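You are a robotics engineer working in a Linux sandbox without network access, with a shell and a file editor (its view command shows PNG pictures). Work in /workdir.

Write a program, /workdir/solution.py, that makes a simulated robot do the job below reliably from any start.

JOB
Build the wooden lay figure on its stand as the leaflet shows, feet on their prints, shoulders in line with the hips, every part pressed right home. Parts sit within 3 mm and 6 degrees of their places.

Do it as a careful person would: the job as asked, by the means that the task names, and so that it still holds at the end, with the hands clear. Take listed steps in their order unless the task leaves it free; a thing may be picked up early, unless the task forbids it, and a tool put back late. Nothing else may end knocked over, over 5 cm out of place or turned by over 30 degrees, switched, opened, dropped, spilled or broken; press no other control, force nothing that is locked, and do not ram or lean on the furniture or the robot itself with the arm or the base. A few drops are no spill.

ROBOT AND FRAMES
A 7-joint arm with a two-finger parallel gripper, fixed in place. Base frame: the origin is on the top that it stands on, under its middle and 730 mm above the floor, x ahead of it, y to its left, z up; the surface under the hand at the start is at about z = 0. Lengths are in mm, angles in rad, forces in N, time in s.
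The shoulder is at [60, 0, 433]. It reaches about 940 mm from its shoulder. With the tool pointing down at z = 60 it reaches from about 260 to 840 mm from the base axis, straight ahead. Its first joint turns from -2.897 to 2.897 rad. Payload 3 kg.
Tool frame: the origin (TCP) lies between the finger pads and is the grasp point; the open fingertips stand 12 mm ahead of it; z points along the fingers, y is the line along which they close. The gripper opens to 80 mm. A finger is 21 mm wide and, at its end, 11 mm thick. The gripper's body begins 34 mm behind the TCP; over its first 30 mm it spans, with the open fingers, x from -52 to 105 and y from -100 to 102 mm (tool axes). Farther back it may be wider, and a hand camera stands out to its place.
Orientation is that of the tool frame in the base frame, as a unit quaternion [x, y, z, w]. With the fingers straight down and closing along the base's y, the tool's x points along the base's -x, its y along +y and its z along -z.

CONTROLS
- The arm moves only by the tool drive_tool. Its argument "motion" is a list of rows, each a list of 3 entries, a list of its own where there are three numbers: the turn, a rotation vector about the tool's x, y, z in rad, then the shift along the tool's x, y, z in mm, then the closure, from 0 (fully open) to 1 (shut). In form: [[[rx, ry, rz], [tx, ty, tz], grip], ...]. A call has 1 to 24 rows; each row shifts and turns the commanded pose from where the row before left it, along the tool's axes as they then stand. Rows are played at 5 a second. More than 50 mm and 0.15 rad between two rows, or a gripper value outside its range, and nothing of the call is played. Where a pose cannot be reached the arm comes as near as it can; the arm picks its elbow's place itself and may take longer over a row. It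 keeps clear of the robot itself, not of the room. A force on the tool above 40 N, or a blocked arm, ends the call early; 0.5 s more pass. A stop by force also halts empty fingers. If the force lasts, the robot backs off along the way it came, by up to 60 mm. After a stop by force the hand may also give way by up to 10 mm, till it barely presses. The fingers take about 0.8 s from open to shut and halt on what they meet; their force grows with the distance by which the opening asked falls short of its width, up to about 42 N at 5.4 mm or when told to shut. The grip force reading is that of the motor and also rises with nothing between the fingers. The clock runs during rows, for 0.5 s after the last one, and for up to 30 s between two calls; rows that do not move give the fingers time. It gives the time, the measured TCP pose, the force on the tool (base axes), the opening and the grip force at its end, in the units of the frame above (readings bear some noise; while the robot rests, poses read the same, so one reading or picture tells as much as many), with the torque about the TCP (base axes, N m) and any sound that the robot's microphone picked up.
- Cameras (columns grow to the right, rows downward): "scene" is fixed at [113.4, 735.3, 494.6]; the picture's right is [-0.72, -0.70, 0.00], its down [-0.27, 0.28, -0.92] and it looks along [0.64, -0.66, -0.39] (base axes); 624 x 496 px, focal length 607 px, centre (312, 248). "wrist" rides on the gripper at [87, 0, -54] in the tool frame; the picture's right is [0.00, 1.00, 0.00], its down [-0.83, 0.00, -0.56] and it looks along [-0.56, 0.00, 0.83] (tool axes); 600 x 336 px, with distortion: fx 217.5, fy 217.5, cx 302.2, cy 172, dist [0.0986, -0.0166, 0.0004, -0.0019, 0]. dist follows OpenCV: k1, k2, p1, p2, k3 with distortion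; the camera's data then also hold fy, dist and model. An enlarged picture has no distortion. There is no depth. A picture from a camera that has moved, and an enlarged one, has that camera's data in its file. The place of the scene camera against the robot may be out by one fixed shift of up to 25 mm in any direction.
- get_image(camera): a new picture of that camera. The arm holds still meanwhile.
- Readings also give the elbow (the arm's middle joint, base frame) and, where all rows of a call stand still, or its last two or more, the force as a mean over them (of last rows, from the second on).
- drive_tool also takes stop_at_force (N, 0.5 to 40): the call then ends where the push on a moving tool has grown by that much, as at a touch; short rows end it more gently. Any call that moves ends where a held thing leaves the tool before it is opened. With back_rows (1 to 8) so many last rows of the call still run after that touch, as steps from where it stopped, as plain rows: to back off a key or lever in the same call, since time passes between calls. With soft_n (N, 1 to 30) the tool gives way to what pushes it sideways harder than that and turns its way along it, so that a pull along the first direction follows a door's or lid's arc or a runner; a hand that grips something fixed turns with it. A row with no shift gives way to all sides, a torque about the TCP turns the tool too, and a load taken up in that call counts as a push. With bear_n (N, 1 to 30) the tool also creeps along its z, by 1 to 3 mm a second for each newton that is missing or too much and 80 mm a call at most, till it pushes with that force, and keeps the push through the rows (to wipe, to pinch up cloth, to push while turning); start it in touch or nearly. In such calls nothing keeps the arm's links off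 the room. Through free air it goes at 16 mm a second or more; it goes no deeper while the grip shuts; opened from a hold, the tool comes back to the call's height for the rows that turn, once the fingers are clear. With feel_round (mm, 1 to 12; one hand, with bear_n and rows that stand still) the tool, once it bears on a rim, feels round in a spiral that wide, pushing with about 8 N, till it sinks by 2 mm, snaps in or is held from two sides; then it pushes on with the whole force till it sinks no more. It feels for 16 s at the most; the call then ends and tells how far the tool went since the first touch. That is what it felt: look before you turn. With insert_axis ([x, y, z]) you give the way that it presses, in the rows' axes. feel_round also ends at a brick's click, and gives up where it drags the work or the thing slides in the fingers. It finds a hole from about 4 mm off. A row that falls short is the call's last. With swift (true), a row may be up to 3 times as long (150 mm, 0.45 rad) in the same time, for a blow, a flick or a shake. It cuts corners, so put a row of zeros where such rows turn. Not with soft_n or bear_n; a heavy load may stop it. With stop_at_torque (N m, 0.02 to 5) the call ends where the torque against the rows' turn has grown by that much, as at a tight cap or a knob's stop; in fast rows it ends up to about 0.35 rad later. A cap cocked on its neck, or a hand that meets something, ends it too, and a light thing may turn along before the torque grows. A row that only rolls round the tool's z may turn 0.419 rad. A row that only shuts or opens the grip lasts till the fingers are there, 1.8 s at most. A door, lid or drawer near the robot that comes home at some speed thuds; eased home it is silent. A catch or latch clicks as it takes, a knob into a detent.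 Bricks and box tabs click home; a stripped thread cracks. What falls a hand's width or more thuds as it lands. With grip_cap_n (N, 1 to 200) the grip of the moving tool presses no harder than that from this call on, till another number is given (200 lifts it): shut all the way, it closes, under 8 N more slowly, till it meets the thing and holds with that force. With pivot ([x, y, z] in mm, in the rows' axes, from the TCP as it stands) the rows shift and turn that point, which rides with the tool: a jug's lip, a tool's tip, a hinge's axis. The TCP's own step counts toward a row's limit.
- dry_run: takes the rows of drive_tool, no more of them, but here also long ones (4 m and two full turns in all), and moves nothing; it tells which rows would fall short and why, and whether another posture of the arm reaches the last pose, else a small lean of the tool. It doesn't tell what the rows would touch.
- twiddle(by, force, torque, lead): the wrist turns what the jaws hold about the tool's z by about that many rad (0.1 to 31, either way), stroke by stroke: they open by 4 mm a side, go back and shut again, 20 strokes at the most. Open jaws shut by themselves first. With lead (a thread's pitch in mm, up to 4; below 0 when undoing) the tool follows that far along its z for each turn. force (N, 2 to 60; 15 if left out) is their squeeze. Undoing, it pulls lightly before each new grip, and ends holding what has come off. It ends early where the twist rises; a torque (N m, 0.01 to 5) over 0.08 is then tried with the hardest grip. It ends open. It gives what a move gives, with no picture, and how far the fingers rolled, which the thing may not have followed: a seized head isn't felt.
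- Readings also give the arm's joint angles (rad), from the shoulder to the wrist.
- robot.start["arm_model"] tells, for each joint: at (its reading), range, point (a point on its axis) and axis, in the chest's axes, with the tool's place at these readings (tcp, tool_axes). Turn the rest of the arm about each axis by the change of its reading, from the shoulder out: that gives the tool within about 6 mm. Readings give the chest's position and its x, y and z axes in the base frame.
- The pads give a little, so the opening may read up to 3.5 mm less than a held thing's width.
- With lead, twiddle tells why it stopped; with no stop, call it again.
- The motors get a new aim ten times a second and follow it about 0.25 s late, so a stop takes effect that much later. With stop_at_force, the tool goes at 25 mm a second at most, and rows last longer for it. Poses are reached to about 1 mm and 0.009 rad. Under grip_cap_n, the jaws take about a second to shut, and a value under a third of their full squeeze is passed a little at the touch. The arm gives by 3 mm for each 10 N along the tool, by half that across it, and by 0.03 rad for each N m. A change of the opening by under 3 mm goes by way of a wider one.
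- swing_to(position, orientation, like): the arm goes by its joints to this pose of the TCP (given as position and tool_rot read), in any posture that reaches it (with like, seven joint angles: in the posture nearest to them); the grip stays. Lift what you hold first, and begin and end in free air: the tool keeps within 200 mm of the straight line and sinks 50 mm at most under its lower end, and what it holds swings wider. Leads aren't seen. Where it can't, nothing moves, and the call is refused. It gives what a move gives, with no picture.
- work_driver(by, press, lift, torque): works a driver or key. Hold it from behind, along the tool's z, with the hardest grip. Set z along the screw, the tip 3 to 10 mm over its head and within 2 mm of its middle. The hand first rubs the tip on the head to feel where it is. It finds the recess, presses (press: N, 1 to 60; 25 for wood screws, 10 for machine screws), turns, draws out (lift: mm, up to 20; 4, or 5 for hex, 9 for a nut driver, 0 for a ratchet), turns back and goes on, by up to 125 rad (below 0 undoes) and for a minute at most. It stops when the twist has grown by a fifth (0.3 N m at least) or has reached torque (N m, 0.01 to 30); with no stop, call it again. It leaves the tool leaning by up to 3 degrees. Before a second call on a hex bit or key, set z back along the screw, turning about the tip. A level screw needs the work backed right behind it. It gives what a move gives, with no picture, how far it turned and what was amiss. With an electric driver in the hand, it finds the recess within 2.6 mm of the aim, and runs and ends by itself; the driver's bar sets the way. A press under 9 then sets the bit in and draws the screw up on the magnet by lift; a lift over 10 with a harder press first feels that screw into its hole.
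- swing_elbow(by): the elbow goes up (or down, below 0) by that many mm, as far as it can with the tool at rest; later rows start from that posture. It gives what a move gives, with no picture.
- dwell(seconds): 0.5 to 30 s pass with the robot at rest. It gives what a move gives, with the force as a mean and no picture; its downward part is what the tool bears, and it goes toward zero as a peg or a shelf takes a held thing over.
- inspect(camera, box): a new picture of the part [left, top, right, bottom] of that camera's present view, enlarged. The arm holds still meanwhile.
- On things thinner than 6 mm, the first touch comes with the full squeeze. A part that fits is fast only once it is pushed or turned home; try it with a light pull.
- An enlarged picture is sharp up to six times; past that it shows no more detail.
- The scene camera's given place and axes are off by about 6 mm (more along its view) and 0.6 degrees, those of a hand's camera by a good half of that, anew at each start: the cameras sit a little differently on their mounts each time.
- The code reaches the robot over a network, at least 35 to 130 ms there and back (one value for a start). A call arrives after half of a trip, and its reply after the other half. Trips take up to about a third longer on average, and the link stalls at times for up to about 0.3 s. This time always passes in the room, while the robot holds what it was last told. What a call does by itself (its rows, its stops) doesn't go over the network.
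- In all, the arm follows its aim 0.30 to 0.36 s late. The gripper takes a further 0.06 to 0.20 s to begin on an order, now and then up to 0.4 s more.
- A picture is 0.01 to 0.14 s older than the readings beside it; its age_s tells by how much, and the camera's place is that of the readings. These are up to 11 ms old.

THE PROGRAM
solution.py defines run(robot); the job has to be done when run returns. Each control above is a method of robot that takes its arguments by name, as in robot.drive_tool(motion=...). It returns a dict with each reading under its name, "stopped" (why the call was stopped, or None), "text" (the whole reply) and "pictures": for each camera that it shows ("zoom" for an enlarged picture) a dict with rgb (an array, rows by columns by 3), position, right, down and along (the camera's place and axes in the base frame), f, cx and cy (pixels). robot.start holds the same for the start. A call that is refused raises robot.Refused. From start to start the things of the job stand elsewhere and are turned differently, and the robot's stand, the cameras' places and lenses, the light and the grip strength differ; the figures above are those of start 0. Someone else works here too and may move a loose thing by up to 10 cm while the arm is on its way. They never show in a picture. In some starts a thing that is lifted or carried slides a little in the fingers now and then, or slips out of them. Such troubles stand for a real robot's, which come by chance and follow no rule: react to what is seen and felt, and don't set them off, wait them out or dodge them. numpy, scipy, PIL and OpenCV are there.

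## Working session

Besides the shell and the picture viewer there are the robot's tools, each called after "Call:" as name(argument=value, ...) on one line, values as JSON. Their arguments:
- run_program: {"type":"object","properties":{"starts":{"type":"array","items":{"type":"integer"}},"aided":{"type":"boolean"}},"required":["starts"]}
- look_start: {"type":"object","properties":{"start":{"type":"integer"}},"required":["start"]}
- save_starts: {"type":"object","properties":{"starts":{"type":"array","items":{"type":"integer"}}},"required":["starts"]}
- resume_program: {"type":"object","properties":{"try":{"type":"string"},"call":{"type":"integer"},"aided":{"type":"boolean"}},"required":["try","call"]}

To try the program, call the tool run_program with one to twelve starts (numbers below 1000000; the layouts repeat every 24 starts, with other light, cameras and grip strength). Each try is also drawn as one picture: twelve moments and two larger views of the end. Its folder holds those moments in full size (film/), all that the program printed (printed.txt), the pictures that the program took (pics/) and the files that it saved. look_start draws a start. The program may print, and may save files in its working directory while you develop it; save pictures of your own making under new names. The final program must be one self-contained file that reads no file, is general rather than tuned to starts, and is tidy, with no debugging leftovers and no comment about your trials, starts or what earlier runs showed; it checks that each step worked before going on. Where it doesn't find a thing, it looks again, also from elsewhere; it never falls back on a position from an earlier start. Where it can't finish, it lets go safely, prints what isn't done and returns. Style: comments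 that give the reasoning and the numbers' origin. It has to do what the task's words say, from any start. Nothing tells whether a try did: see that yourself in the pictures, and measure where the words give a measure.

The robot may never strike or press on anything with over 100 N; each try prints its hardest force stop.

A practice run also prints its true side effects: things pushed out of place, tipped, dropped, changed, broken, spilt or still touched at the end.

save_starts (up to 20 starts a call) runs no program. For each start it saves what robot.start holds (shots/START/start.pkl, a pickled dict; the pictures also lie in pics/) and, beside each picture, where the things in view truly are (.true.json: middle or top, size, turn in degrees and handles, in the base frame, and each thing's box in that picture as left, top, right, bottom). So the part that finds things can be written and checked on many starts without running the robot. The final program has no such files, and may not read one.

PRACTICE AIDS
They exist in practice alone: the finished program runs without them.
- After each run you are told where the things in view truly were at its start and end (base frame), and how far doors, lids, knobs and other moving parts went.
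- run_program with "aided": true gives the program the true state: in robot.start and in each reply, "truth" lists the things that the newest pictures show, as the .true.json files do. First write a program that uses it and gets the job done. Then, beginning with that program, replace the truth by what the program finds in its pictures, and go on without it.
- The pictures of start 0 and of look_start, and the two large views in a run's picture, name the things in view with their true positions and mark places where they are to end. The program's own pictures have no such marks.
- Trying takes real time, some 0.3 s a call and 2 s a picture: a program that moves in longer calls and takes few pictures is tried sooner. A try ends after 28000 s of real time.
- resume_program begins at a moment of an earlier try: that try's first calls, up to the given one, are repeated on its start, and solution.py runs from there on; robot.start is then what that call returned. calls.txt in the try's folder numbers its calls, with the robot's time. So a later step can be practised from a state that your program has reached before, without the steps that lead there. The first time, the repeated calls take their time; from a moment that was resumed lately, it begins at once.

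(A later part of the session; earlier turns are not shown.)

Call:
run_program(starts=[1045,1047,1048,1049,1050,1051,1052,1053,1054,1055,1056,1057])

```text
start 1045: the program ran to its end; ended at 1464 s after 812 calls; force stops 0; side effects: none; picture: runs/058_start1045/film.png
truly, at the start (base frame, mm): wooden pelvis middle [428.0, 247.0, 27.0], turned 19.0 degrees; wooden arm middle [252.0, 15.0, 73.0], turned -180.0 degrees; wooden arm middle [328.0, 15.0, 73.0], turned 0.0 degrees; wooden foot middle [739.0, 86.0, 23.0], turned -87.0 degrees; wooden shin middle [759.0, 265.0, 41.0], turned 49.0 degrees; wooden thigh middle [607.0, 95.0, 45.0], turned 104.0 degrees; wooden foot middle [577.0, -25.0, 23.0], turned -21.0 degrees; wooden shin middle [364.0, 215.0, 41.0], turned 159.0 degrees; wooden thigh middle [500.0, -13.0, 45.0], turned 50.0 degrees; waist ball middle [426.0, -20.0, 22.0], turned -40.0 degrees; wooden chest middle [242.0, 269.0, 35.0], turned -153.0 degrees; egg-shaped head middle [804.0, 244.0, 17.0], turned 67.0 degrees; lay figure leaflet middle [428.0, -184.0, 133.0], turned -178.0 degrees
truly, at the end (base frame, mm): wooden pelvis middle [480.0, 100.0, 187.0], turned -180.0 degrees; wooden arm middle [442.0, 99.0, 213.0], turned -180.0 degrees; wooden arm middle [518.0, 100.0, 213.0], turned 0.0 degrees; wooden foot middle [466.0, 109.0, 43.0], turned 180.0 degrees; wooden shin middle [495.0, 99.0, 81.0], turned -153.0 degrees; wooden thigh middle [465.0, 99.0, 141.0], turned 103.0 degrees; wooden foot middle [494.0, 109.0, 43.0], turned -179.0 degrees; wooden shin middle [466.0, 99.0, 81.0], turned -15.0 degrees; wooden thigh middle [495.0, 100.0, 141.0], turned 64.0 degrees; waist ball middle [480.0, 100.0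, 210.0], turned 99.0 degrees; wooden chest middle [480.0, 100.0, 240.0], turned -180.0 degrees; neck piece middle [480.0, 100.0, 271.0], turned 94.0 degrees; egg-shaped head middle [480.0, 100.0, 291.0], turned -120.0 degrees
Setback: a carry was stopped (stopped in row 1: the held thing left the tool; the commanded pose is now the measured one).
Setback: the neck can't be gripped.
Setback: the head isn't as it was seen.
Setback: the head can't be gripped.
The figure is built.

start 1047: the program ran to its end; ended at 1374 s after 768 calls; force stops 0; side effects: none; picture: runs/058_start1047/film.png
truly, at the start (base frame, mm): wooden pelvis middle [289.0, 556.0, 25.0], turned 83.0 degrees; wooden arm middle [238.0, 118.0, 73.0], turned -135.0 degrees; wooden arm middle [307.0, 200.0, 15.0], turned -92.0 degrees; wooden foot middle [187.0, 479.0, 15.0], turned 62.0 degrees; wooden shin middle [471.0, 445.0, 41.0], turned -124.0 degrees; wooden thigh middle [425.0, 653.0, 45.0], turned 144.0 degrees; wooden foot middle [591.0, 407.0, 23.0], turned 20.0 degrees; wooden shin middle [429.0, 418.0, 41.0], turned -29.0 degrees; wooden thigh middle [185.0, 358.0, 45.0], turned 164.0 degrees; waist ball middle [386.0, 222.0, 22.0], turned -147.0 degrees; wooden chest middle [96.0, 253.0, 35.0], turned 27.0 degrees; neck piece middle [223.0, 199.0, 21.0], turned -4.0 degrees; egg-shaped head middle [249.0, 265.0, 20.0], turned 85.0 degrees; lay figure leaflet middle [514.0, 74.0, 133.0], turned -133.0 degrees; figure stand middle [339.0, 339.0, 23.0], turned -135.0 degrees; lay figure work mat middle [332.0, 346.0, 59.0], turned -135.0 degrees
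truly, at the end (base frame, mm): wooden pelvis middle [340.0, 339.0, 187.0], turned -135.0 degrees; wooden arm middle [313.0, 312.0, 213.0], turned -135.0 degrees; wooden arm middle [367.0, 366.0, 213.0], turned 45.0 degrees; wooden foot middle [343.0, 356.0, 43.0], turned -135.0 degrees; wooden shin middle [350.0, 349.0, 81.0], turned -44.0 degrees; wooden thigh middle [330.0, 328.0, 141.0], turned -43.0 degrees; wooden foot middle [323.0, 335.0, 43.0], turned -134.0 degrees; wooden shin middle [330.0, 328.0, 81.0], turned 118.0 degrees; wooden thigh middle [350.0, 349.0, 141.0], turned 133.0 degrees; waist ball middle [340.0, 339.0, 210.0], turned -112.0 degrees; wooden chest middle [340.0, 339.0, 240.0], turned -135.0 degrees; neck piece middle [340.0, 339.0, 271.0], turned -114.0 degrees; egg-shaped head middle [340.0, 339.0, 291.0], turned 18.0 degrees
The figure is built.

start 1048: the program ran to its end; ended at 968 s after 618 calls; force stops 0; side effects: none; picture: runs/058_start1048/film.png
truly, at the start (base frame, mm): wooden pelvis middle [311.0, 238.0, 27.0], turned 84.0 degrees; wooden arm middle [352.0, 115.0, 73.0], turned -180.0 degrees; wooden arm middle [428.0, 115.0, 73.0], turned 0.0 degrees; wooden foot middle [677.0, 311.0, 23.0], turned -93.0 degrees; wooden shin middle [737.0, 373.0, 41.0], turned 80.0 degrees; wooden thigh middle [841.0, 355.0, 45.0], turned -19.0 degrees; wooden foot middle [847.0, 114.0, 23.0], turned -161.0 degrees; wooden shin middle [523.0, 89.0, 41.0], turned -63.0 degrees; wooden thigh middle [818.0, 249.0, 45.0], turned -154.0 degrees; waist ball middle [238.0, 254.0, 14.0], turned 24.0 degrees; wooden chest middle [449.0, 345.0, 35.0], turned -55.0 degrees; neck piece middle [626.0, 369.0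, 21.0], turned 74.0 degrees; egg-shaped head middle [678.0, 64.0, 25.0], turned -163.0 degrees; figure stand middle [580.0, 200.0, 23.0], turned 180.0 degrees; lay figure work mat middle [580.0, 210.0, 59.0], turned -180.0 degrees
truly, at the end (base frame, mm): wooden pelvis middle [580.0, 200.0, 187.0], turned -180.0 degrees; wooden arm middle [542.0, 200.0, 213.0], turned -180.0 degrees; wooden arm middle [618.0, 200.0, 213.0], turned 0.0 degrees; wooden foot middle [565.0, 210.0, 43.0], turned -180.0 degrees; wooden shin middle [594.0, 200.0, 81.0], turned -118.0 degrees; wooden thigh middle [565.0, 200.0, 141.0], turned 153.0 degrees; wooden foot middle [594.0, 210.0, 43.0], turned -180.0 degrees; wooden shin middle [565.0, 200.0, 81.0], turned -27.0 degrees; wooden thigh middle [594.0, 200.0, 141.0], turned 20.0 degrees; waist ball middle [580.0, 200.0, 210.0], turned -12.0 degrees; wooden chest middle [580.0, 200.0, 240.0], turned -180.0 degrees; neck piece middle [580.0, 200.0, 271.0], turned 6.0 degrees; egg-shaped head middle [580.0, 200.0, 291.0], turned -64.0 degrees; figure stand middle [580.0, 200.0, 23.0], turned -180.0 degrees
Setback: a carry was stopped (stopped in row 13: the held thing left the tool; the commanded pose is now the measured one).
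The figure is built.

start 1049: the program ran to its end; ended at 982 s after 628 calls; force stops 0; side effects: none; picture: runs/058_start1049/film.png
truly, at the start (base frame, mm): wooden pelvis middle [248.0, 161.0, 27.0], turned -156.0 degrees; wooden arm middle [401.0, 245.0, 15.0], turned -85.0 degrees; wooden arm middle [434.0, 172.0, 73.0], turned 45.0 degrees; wooden foot middle [611.0, 631.0, 23.0], turned -121.0 degrees; wooden shin middle [629.0, 285.0, 41.0], turned 19.0 degrees; wooden thigh middle [508.0, 218.0, 45.0], turned 122.0 degrees; wooden foot middle [349.0, 387.0, 23.0], turned -99.0 degrees; wooden shin middle [344.0, 293.0, 41.0], turned -132.0 degrees; wooden thigh middle [683.0, 522.0, 45.0], turned -163.0 degrees; waist ball middle [434.0, 49.0, 17.0], turned 42.0 degrees; wooden chest middle [579.0, 417.0, 35.0], turned 91.0 degrees; neck piece middle [448.0, 426.0, 21.0], turned 178.0 degrees; egg-shaped head middle [602.0, 479.0, 25.0], turned -139.0 degrees; lay figure leaflet middle [694.0, 160.0, 133.0], turned -136.0 degrees; figure stand middle [481.0, 339.0, 23.0], turned -135.0 degrees; lay figure work mat middle [474.0, 346.0, 59.0], turned -135.0 degrees
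truly, at the end (base frame, mm): wooden pelvis middle [481.0, 339.0, 187.0], turned -135.0 degrees; wooden arm middle [454.0, 313.0, 213.0], turned -135.0 degrees; wooden arm middle [508.0, 366.0, 213.0], turned 45.0 degrees; wooden foot middle [484.0, 357.0, 43.0], turned -136.0 degrees; wooden shin middle [491.0, 350.0, 81.0], turned -93.0 degrees; wooden thigh middle [471.0, 329.0, 141.0], turned -21.0 degrees; wooden foot middle [464.0, 336.0, 43.0], turned -136.0 degrees; wooden shin middle [471.0, 329.0, 81.0], turned -79.0 degrees; wooden thigh middle [491.0, 350.0, 141.0], turned 23.0 degrees; waist ball middle [481.0, 339.0, 210.0], turned -81.0 degrees; wooden chest middle [481.0, 339.0, 240.0], turned 45.0 degrees; neck piece middle [481.0, 339.0, 271.0], turned 116.0 degrees; egg-shaped head middle [481.0, 340.0, 290.0], turned 119.0 degrees; lay figure leaflet middle [694.0, 160.0, 133.0], turned -136.0 degrees
The figure is built.

start 1050: the program ran to its end; ended at 840 s after 581 calls; force stops 0; side effects: none; picture: runs/058_start1050/film.png
truly, at the start (base frame, mm): wooden pelvis middle [340.0, 83.0, 27.0], turned -12.0 degrees; wooden arm middle [402.0, -35.0, 73.0], turned -180.0 degrees; wooden arm middle [478.0, -35.0, 73.0], turned 0.0 degrees; wooden foot middle [825.0, 181.0, 23.0], turned 50.0 degrees; wooden shin middle [734.0, -56.0, 41.0], turned -155.0 degrees; wooden thigh middle [590.0, -61.0, 45.0], turned -39.0 degrees; wooden foot middle [651.0, 135.0, 23.0], turned -91.0 degrees; wooden shin middle [698.0, 241.0, 33.0], turned -29.0 degrees; wooden thigh middle [647.0, -39.0, 45.0], turned 28.0 degrees; waist ball middle [350.0, -99.0, 22.0], turned -58.0 degrees; wooden chest middle [531.0,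 207.0, 35.0], turned 67.0 degrees; neck piece middle [343.0, 131.0, 21.0], turned 163.0 degrees; egg-shaped head middle [898.0, 132.0, 25.0], turned 146.0 degrees; lay figure leaflet middle [612.0, -237.0, 133.0], turned -179.0 degrees; figure stand middle [630.0, 50.0, 23.0], turned 180.0 degrees; lay figure work mat middle [630.0, 60.0, 59.0], turned -180.0 degrees
truly, at the end (base frame, mm): wooden pelvis middle [630.0, 50.0, 187.0], turned 0.0 degrees; wooden arm middle [592.0, 51.0, 213.0], turned 180.0 degrees; wooden arm middle [668.0, 50.0, 213.0], turned 0.0 degrees; wooden foot middle [645.0, 60.0, 43.0], turned -178.0 degrees; wooden shin middle [645.0, 50.0, 81.0], turned 41.0 degrees; wooden thigh middle [645.0, 50.0, 141.0], turned 10.0 degrees; wooden foot middle [616.0, 60.0, 43.0], turned -180.0 degrees; wooden shin middle [616.0, 50.0, 81.0], turned -155.0 degrees; wooden thigh middle [616.0, 50.0, 141.0], turned 149.0 degrees; waist ball middle [630.0, 50.0, 210.0], turned -85.0 degrees; wooden chest middle [630.0, 50.0, 240.0], turned 0.0 degrees; neck piece middle [630.0, 50.0, 271.0], turned 150.0 degrees; egg-shaped head middle [630.0, 50.0, 291.0], turned 149.0 degrees
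The figure is built.

start 1051: the program ran to its end; ended at 1259 s after 778 calls; force stops 0; side effects: none; picture: runs/058_start1051/film.png
truly, at the start (base frame, mm): wooden pelvis middle [680.0, -8.0, 27.0], turned -69.0 degrees; wooden arm middle [402.0, 15.0, 73.0], turned -180.0 degrees; wooden arm middle [478.0, 15.0, 73.0], turned 0.0 degrees; wooden foot middle [824.0, 297.0, 19.0], turned -158.0 degrees; wooden shin middle [777.0, 267.0, 41.0], turned -143.0 degrees; wooden thigh middle [819.0, 75.0, 45.0], turned 143.0 degrees; wooden foot middle [580.0, 199.0, 23.0], turned 38.0 degrees; wooden shin middle [579.0, 249.0, 41.0], turned -26.0 degrees; wooden thigh middle [890.0, 72.0, 45.0], turned 49.0 degrees; waist ball middle [280.0, 228.0, 14.0], turned -91.0 degrees; wooden chest middle [739.0, 193.0, 35.0], turned 163.0 degrees; neck piece middle [378.0, 243.0, 21.0], turned 105.0 degrees; egg-shaped head middle [515.0, -38.0, 25.0], turned 65.0 degrees; figure stand middle [630.0, 100.0, 23.0], turned 180.0 degrees; lay figure work mat middle [630.0, 110.0, 59.0], turned -180.0 degrees; lay figure leaflet middle [615.0, -197.0, 133.0], turned 175.0 degrees
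truly, at the end (base frame, mm): wooden pelvis middle [630.0, 100.0, 187.0], turned 0.0 degrees; wooden arm middle [668.0, 100.0, 213.0], turned -1.0 degrees; wooden arm middle [592.0, 101.0, 213.0], turned 179.0 degrees; wooden foot middle [645.0, 110.0, 43.0], turned 179.0 degrees; wooden shin middle [645.0, 100.0, 81.0], turned 24.0 degrees; wooden thigh middle [645.0, 100.0, 141.0], turned -30.0 degrees; wooden foot middle [616.0, 110.0, 43.0], turned 179.0 degrees; wooden shin middle [616.0, 100.0, 81.0], turned -140.0 degrees; wooden thigh middle [616.0, 100.0, 141.0], turned -88.0 degrees; waist ball middle [630.0, 100.0, 210.0], turned 26.0 degrees; wooden chest middle [630.0, 100.0, 241.0], turned 179.0 degrees; neck piece middle [630.0, 100.0, 271.0], turned -161.0 degrees; egg-shaped head middle [630.0, 100.0, 291.0], turned -153.0 degrees; lay figure leaflet middle [615.0, -197.0, 133.0], turned 175.0 degrees
Setback: a carry was stopped (stopped in row 2: the held thing left the tool; the commanded pose is now the measured one).
Setback: a carry was stopped (stopped in row 1: the held thing left the tool; the commanded pose is now the measured one).
The figure is built.

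start 1052: the program ran to its end; ended at 1176 s after 701 calls; force stops 0; side effects: none; picture: runs/058_start1052/film.png
truly, at the start (base frame, mm): wooden pelvis middle [610.0, 270.0, 27.0], turned 47.0 degrees; wooden arm middle [352.0, 65.0, 73.0], turned -180.0 degrees; wooden arm middle [428.0, 65.0, 73.0], turned 0.0 degrees; wooden foot middle [869.0, 249.0, 23.0], turned 61.0 degrees; wooden shin middle [589.0, 340.0, 33.0], turned 0.0 degrees; wooden thigh middle [779.0, 112.0, 45.0], turned 147.0 degrees; wooden foot middle [755.0, 281.0, 23.0], turned -86.0 degrees; wooden shin middle [802.0, 218.0, 41.0], turned 55.0 degrees; wooden thigh middle [796.0, 322.0, 45.0], turned 144.0 degrees; waist ball middle [343.0, 133.0, 22.0], turned 58.0 degrees; wooden chest middle [685.0, 91.0, 35.0], turned -64.0 degrees; neck piece middle [281.0, 308.0, 21.0], turned 93.0 degrees; egg-shaped head middle [479.0, 105.0, 25.0], turned -48.0 degrees
truly, at the end (base frame, mm): wooden pelvis middle [581.0, 150.0, 187.0], turned 0.0 degrees; wooden arm middle [543.0, 150.0, 213.0], turned -180.0 degrees; wooden arm middle [619.0, 151.0, 213.0], turned 0.0 degrees; wooden foot middle [566.0, 160.0, 43.0], turned -177.0 degrees; wooden shin middle [596.0, 150.0, 81.0], turned 110.0 degrees; wooden thigh middle [567.0, 150.0, 141.0], turned -92.0 degrees; wooden foot middle [595.0, 160.0, 43.0], turned -179.0 degrees; wooden shin middle [567.0, 150.0, 81.0], turned -83.0 degrees; wooden thigh middle [596.0, 150.0, 141.0], turned -53.0 degrees; waist ball middle [581.0, 150.0, 210.0], turned -90.0 degrees; wooden chest middle [581.0, 150.0, 240.0], turned 0.0 degrees; neck piece middle [581.0, 150.0, 271.0], turned 3.0 degrees; egg-shaped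 head middle [581.0, 151.0, 291.0], turned -3.0 degrees
Setback: a swing was stopped (the held thing left the tool; the commanded pose is now the measured one).
Setback: a move was stopped (stopped in row 11: the held thing left the tool; the commanded pose is now the measured one).
Setback: the head is caught.
The figure is built.

start 1053: the program ran to its end; ended at 832 s after 512 calls; force stops 0; side effects: none; picture: runs/058_start1053/film.png
truly, at the start (base frame, mm): wooden pelvis middle [531.0, -432.0, 27.0], turned 140.0 degrees; wooden arm middle [260.0, -238.0, 73.0], turned 135.0 degrees; wooden arm middle [313.0, -292.0, 73.0], turned -45.0 degrees; wooden foot middle [520.0, -246.0, 23.0], turned 59.0 degrees; wooden shin middle [603.0, -362.0, 41.0], turned -154.0 degrees; wooden thigh middle [605.0, -305.0, 45.0], turned 146.0 degrees; wooden foot middle [584.0, -603.0, 23.0], turned 171.0 degrees; wooden shin middle [355.0, -414.0, 41.0], turned 66.0 degrees; wooden thigh middle [317.0, -362.0, 45.0], turned -65.0 degrees; waist ball middle [407.0, -266.0, 22.0], turned -49.0 degrees; wooden chest middle [658.0, -441.0, 35.0], turned 104.0 degrees; neck piece middle [328.0, -254.0, 21.0], turned -79.0 degrees; egg-shaped head middle [591.0, -249.0, 25.0], turned -126.0 degrees
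truly, at the end (base frame, mm): wooden pelvis middle [481.0, -339.0, 187.0], turned 135.0 degrees; wooden arm middle [454.0, -312.0, 213.0], turned 135.0 degrees; wooden arm middle [508.0, -366.0, 213.0], turned -45.0 degrees; wooden foot middle [498.0, -343.0, 43.0], turned 135.0 degrees; wooden shin middle [491.0, -349.0, 81.0], turned -104.0 degrees; wooden thigh middle [471.0, -329.0, 141.0], turned -164.0 degrees; wooden foot middle [477.0, -322.0, 43.0], turned 135.0 degrees; wooden shin middle [471.0, -329.0, 81.0], turned 79.0 degrees; wooden thigh middle [491.0, -349.0, 141.0], turned 132.0 degrees; waist ball middle [481.0, -339.0, 210.0], turned -7.0 degrees; wooden chest middle [481.0, -339.0, 240.0], turned -45.0 degrees; neck piece middle [481.0, -339.0, 271.0], turned -145.0 degrees; egg-shaped head middle [481.0, -339.0, 291.0], turned 147.0 degrees
The figure is built.

start 1054: the program ran to its end; ended at 904 s after 571 calls; force stops 0; side effects: none; picture: runs/058_start1054/film.png
truly, at the start (base frame, mm): wooden pelvis middle [776.0, 185.0, 27.0], turned -93.0 degrees; wooden arm middle [352.0, 15.0, 73.0], turned -180.0 degrees; wooden arm middle [428.0, 15.0, 73.0], turned 0.0 degrees; wooden foot middle [605.0, 233.0, 23.0], turned 110.0 degrees; wooden shin middle [672.0, 44.0, 41.0], turned 51.0 degrees; wooden thigh middle [737.0, 112.0, 45.0], turned 58.0 degrees; wooden foot middle [515.0, 299.0, 15.0], turned -4.0 degrees; wooden shin middle [879.0, 59.0, 41.0], turned 139.0 degrees; wooden thigh middle [629.0, -21.0, 45.0], turned 70.0 degrees; waist ball middle [461.0, 194.0, 22.0], turned 120.0 degrees; wooden chest middle [678.0, 257.0, 35.0], turned -114.0 degrees; neck piece middle [394.0, 81.0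, 21.0], turned -5.0 degrees; egg-shaped head middle [812.0, 77.0, 25.0], turned -176.0 degrees; lay figure leaflet middle [659.0, -181.0, 133.0], turned 179.0 degrees
truly, at the end (base frame, mm): wooden pelvis middle [580.0, 100.0, 187.0], turned -180.0 degrees; wooden arm middle [542.0, 100.0, 213.0], turned -180.0 degrees; wooden arm middle [618.0, 100.0, 213.0], turned 0.0 degrees; wooden foot middle [565.0, 110.0, 43.0], turned -179.0 degrees; wooden shin middle [595.0, 100.0, 81.0], turned -137.0 degrees; wooden thigh middle [595.0, 100.0, 141.0], turned -161.0 degrees; wooden foot middle [594.0, 110.0, 43.0], turned -179.0 degrees; wooden shin middle [566.0, 100.0, 81.0], turned -30.0 degrees; wooden thigh middle [566.0, 100.0, 141.0], turned -180.0 degrees; waist ball middle [580.0, 100.0, 210.0], turned 82.0 degrees; wooden chest middle [580.0, 100.0, 240.0], turned -180.0 degrees; neck piece middle [580.0, 100.0, 271.0], turned 75.0 degrees; egg-shaped head middle [580.0, 100.0, 291.0], turned -40.0 degrees; lay figure leaflet middle [659.0, -181.0, 133.0], turned 179.0 degrees; figure stand middle [580.0, 100.0, 23.0], turned -180.0 degrees; lay figure work mat middle [580.0, 110.0, 59.0], turned -180.0 degrees
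The figure is built.

start 1055: the program ran to its end; ended at 865 s after 560 calls; force stops 0; side effects: none; picture: runs/058_start1055/film.png
truly, at the start (base frame, mm): wooden pelvis middle [696.0, 146.0, 27.0], turned -114.0 degrees; wooden arm middle [302.0, 15.0, 73.0], turned -180.0 degrees; wooden arm middle [378.0, 15.0, 73.0], turned 0.0 degrees; wooden foot middle [762.0, 272.0, 23.0], turned 90.0 degrees; wooden shin middle [653.0, 223.0, 41.0], turned 62.0 degrees; wooden thigh middle [747.0, -9.0, 45.0], turned 161.0 degrees; wooden foot middle [812.0, 180.0, 23.0], turned -110.0 degrees; wooden shin middle [423.0, 249.0, 41.0], turned 90.0 degrees; wooden thigh middle [423.0, 107.0, 45.0], turned 73.0 degrees; waist ball middle [345.0, 303.0, 14.0], turned 61.0 degrees; wooden chest middle [172.0, 103.0, 27.0], turned -170.0 degrees; neck piece middle [403.0, 301.0, 13.0], turned -119.0 degrees; egg-shaped head middle [638.0, 183.0, 25.0], turned 11.0 degrees; lay figure leaflet middle [456.0, -209.0, 133.0], turned 179.0 degrees; figure stand middle [530.0, 100.0, 23.0], turned 180.0 degrees; lay figure work mat middle [530.0, 110.0, 59.0], turned -180.0 degrees
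truly, at the end (base frame, mm): wooden pelvis middle [530.0, 100.0, 187.0], turned -1.0 degrees; wooden arm middle [492.0, 101.0, 213.0], turned 179.0 degrees; wooden arm middle [568.0, 99.0, 213.0], turned -1.0 degrees; wooden foot middle [515.0, 110.0, 43.0], turned -180.0 degrees; wooden shin middle [544.0, 100.0, 81.0], turned 80.0 degrees; wooden thigh middle [544.0, 100.0, 141.0], turned -63.0 degrees; wooden foot middle [544.0, 109.0, 43.0], turned 179.0 degrees; wooden shin middle [515.0, 100.0, 81.0], turned -167.0 degrees; wooden thigh middle [515.0, 100.0, 141.0], turned 78.0 degrees; waist ball middle [530.0, 100.0, 210.0], turned 47.0 degrees; wooden chest middle [530.0, 100.0, 240.0], turned 179.0 degrees; neck piece middle [530.0, 100.0, 271.0], turned 126.0 degrees; egg-shaped head middle [530.0, 100.0, 291.0], turned -28.0 degrees
Setback: the foot isn't as it was seen.
The figure is built.

start 1056: the program ran to its end; ended at 1016 s after 620 calls; force stops 0; side effects: none; picture: runs/058_start1056/film.png
truly, at the start (base frame, mm): wooden pelvis middle [754.0, 234.0, 27.0], turned 65.0 degrees; wooden arm middle [402.0, 15.0, 73.0], turned -180.0 degrees; wooden arm middle [478.0, 15.0, 73.0], turned 0.0 degrees; wooden foot middle [758.0, -22.0, 23.0], turned 158.0 degrees; wooden shin middle [678.0, 221.0, 41.0], turned -148.0 degrees; wooden thigh middle [784.0, 130.0, 45.0], turned 125.0 degrees; wooden foot middle [735.0, 92.0, 23.0], turned 71.0 degrees; wooden shin middle [573.0, 302.0, 33.0], turned -60.0 degrees; wooden thigh middle [641.0, 268.0, 45.0], turned 131.0 degrees; waist ball middle [439.0, 60.0, 22.0], turned -40.0 degrees; wooden chest middle [501.0, 203.0, 35.0], turned -27.0 degrees; neck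 piece middle [392.0, 72.0, 21.0], turned -83.0 degrees; egg-shaped head middle [872.0, 150.0, 25.0], turned 70.0 degrees; lay figure leaflet middle [558.0, -197.0, 133.0], turned 180.0 degrees; figure stand middle [630.0, 100.0, 23.0], turned 180.0 degrees
truly, at the end (base frame, mm): wooden pelvis middle [630.0, 100.0, 187.0], turned 179.0 degrees; wooden arm middle [592.0, 101.0, 213.0], turned 179.0 degrees; wooden arm middle [669.0, 100.0, 213.0], turned -1.0 degrees; wooden foot middle [645.0, 110.0, 43.0], turned -180.0 degrees; wooden shin middle [645.0, 100.0, 81.0], turned -106.0 degrees; wooden thigh middle [645.0, 100.0, 141.0], turned 19.0 degrees; wooden foot middle [616.0, 110.0, 43.0], turned -180.0 degrees; wooden shin middle [616.0, 100.0, 81.0], turned 7.0 degrees; wooden thigh middle [616.0, 100.0, 141.0], turned 19.0 degrees; waist ball middle [630.0, 100.0, 210.0], turned -132.0 degrees; wooden chest middle [630.0, 100.0, 240.0], turned 179.0 degrees; neck piece middle [630.0, 100.0, 271.0], turned 158.0 degrees; egg-shaped head middle [630.0, 100.0, 291.0], turned 109.0 degrees; figure stand middle [630.0, 100.0, 23.0], turned -180.0 degrees
Setback: the foot isn't as it was seen.
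The figure is built.

start 1057: the program ran to its end; ended at 982 s after 632 calls; force stops 0; side effects: none; picture: runs/058_start1057/film.png
truly, at the start (base frame, mm): wooden pelvis middle [276.0, 198.0, 27.0], turned -125.0 degrees; wooden arm middle [380.0, 118.0, 73.0], turned -135.0 degrees; wooden arm middle [434.0, 172.0, 73.0], turned 45.0 degrees; wooden foot middle [656.0, 589.0, 23.0], turned 4.0 degrees; wooden shin middle [400.0, 426.0, 41.0], turned -18.0 degrees; wooden thigh middle [360.0, 366.0, 45.0], turned 32.0 degrees; wooden foot middle [441.0, 596.0, 8.0], turned -37.0 degrees; wooden shin middle [619.0, 525.0, 41.0], turned -145.0 degrees; wooden thigh middle [775.0, 445.0, 45.0], turned 166.0 degrees; waist ball middle [542.0, 204.0, 22.0], turned -19.0 degrees; wooden chest middle [310.0, 120.0, 35.0], turned -102.0 degrees; neck piece middle [351.0, 52.0, 21.0], turned -175.0 degrees; egg-shaped head middle [455.0, 441.0, 25.0], turned -176.0 degrees; lay figure leaflet middle [675.0, 110.0, 133.0], turned -139.0 degrees; figure stand middle [481.0, 339.0, 23.0], turned -135.0 degrees; lay figure work mat middle [474.0, 346.0, 59.0], turned -135.0 degrees
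truly, at the end (base frame, mm): wooden pelvis middle [481.0, 339.0, 187.0], turned -135.0 degrees; wooden arm middle [454.0, 312.0, 213.0], turned -134.0 degrees; wooden arm middle [507.0, 367.0, 213.0], turned 46.0 degrees; wooden foot middle [484.0, 356.0, 43.0], turned -134.0 degrees; wooden shin middle [470.0, 329.0, 81.0], turned -28.0 degrees; wooden thigh middle [470.0, 329.0, 141.0], turned -137.0 degrees; wooden foot middle [463.0, 336.0, 43.0], turned -133.0 degrees; wooden shin middle [491.0, 350.0, 81.0], turned 24.0 degrees; wooden thigh middle [491.0, 350.0, 141.0], turned -7.0 degrees; waist ball middle [481.0, 339.0, 210.0], turned -158.0 degrees; wooden chest middle [481.0, 339.0, 240.0], turned -134.0 degrees; neck piece middle [481.0, 339.0, 271.0], turned -141.0 degrees; egg-shaped head middle [481.0, 339.0, 291.0], turned 130.0 degrees
The figure is built.
```

View /workdir/runs/058_start1045/film.png

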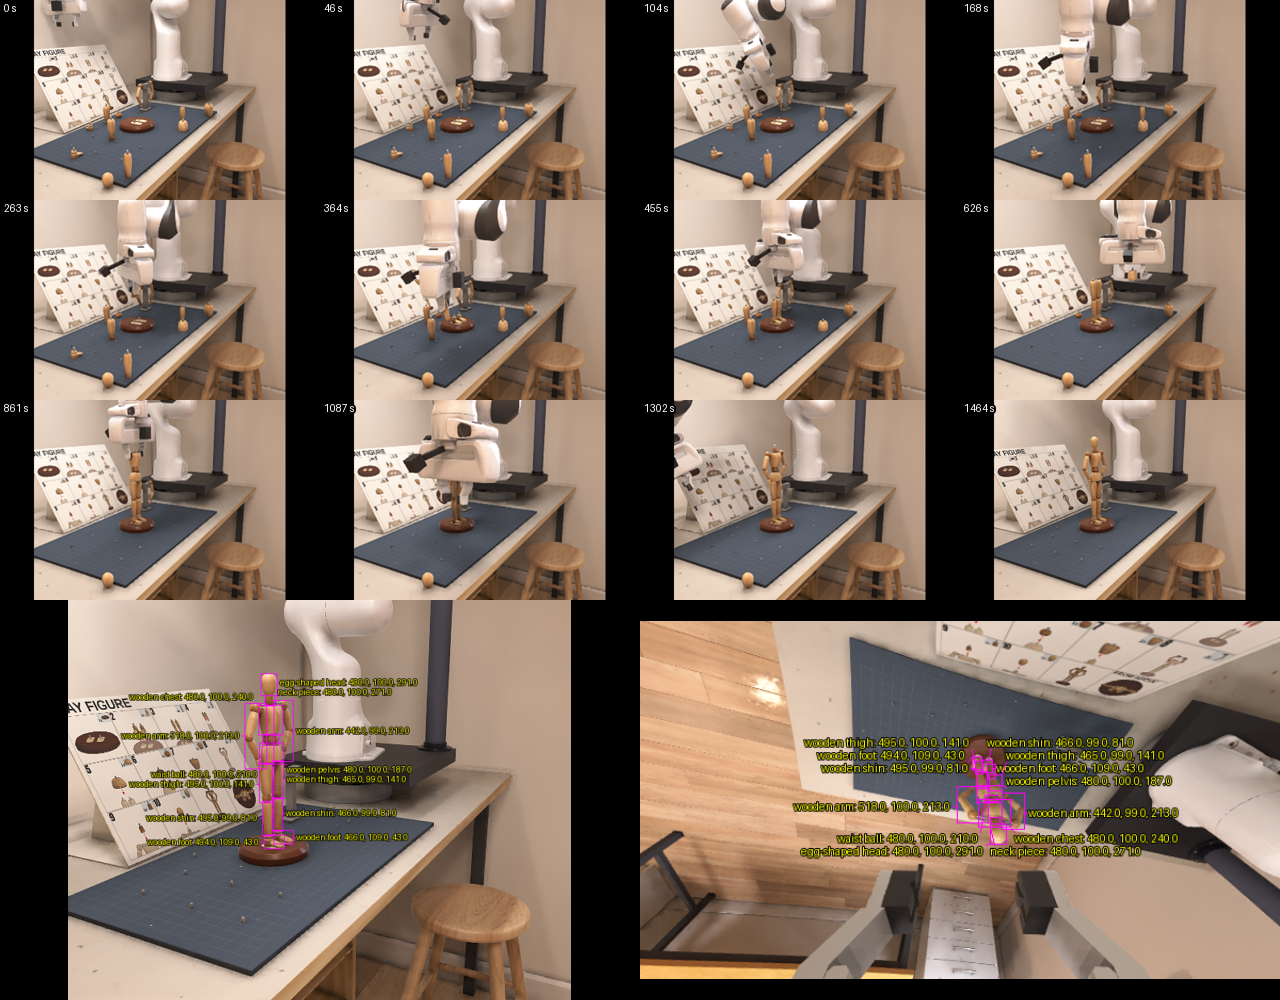

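```bash
cd /workdir; cp solution.py final_058.py; cp -r src src_058; cmp runs/058_start1057/solution.py solution.py && echo same; wc -l v/sim2_057.txt; grep -c FAIL v/sim2_057.txt; grep -n -i -E "start [0-9]|trial|earlier run|debug|open\(|pickle" solution.py | head; awk 'length>120' solution.py | wc -l
```

```text
same
24 v/sim2_057.txt
0
899:    def in_the_open(self, tool, opening, load=None, slack=0.0):
916:                if distance > 25 and gap > room and self.in_the_open(end, opening, load):
999:                        and self.in_the_open(shift(*way) @ tool, opening, load, slack=4)
1362:        if not space.in_the_open(robot.tool, *hand, slack=4) or space.gap(robot.tool, *hand) < room:
1406:            if not space.in_the_open(tools[k], robot.opening, self.load(), slack=-3):
0
```

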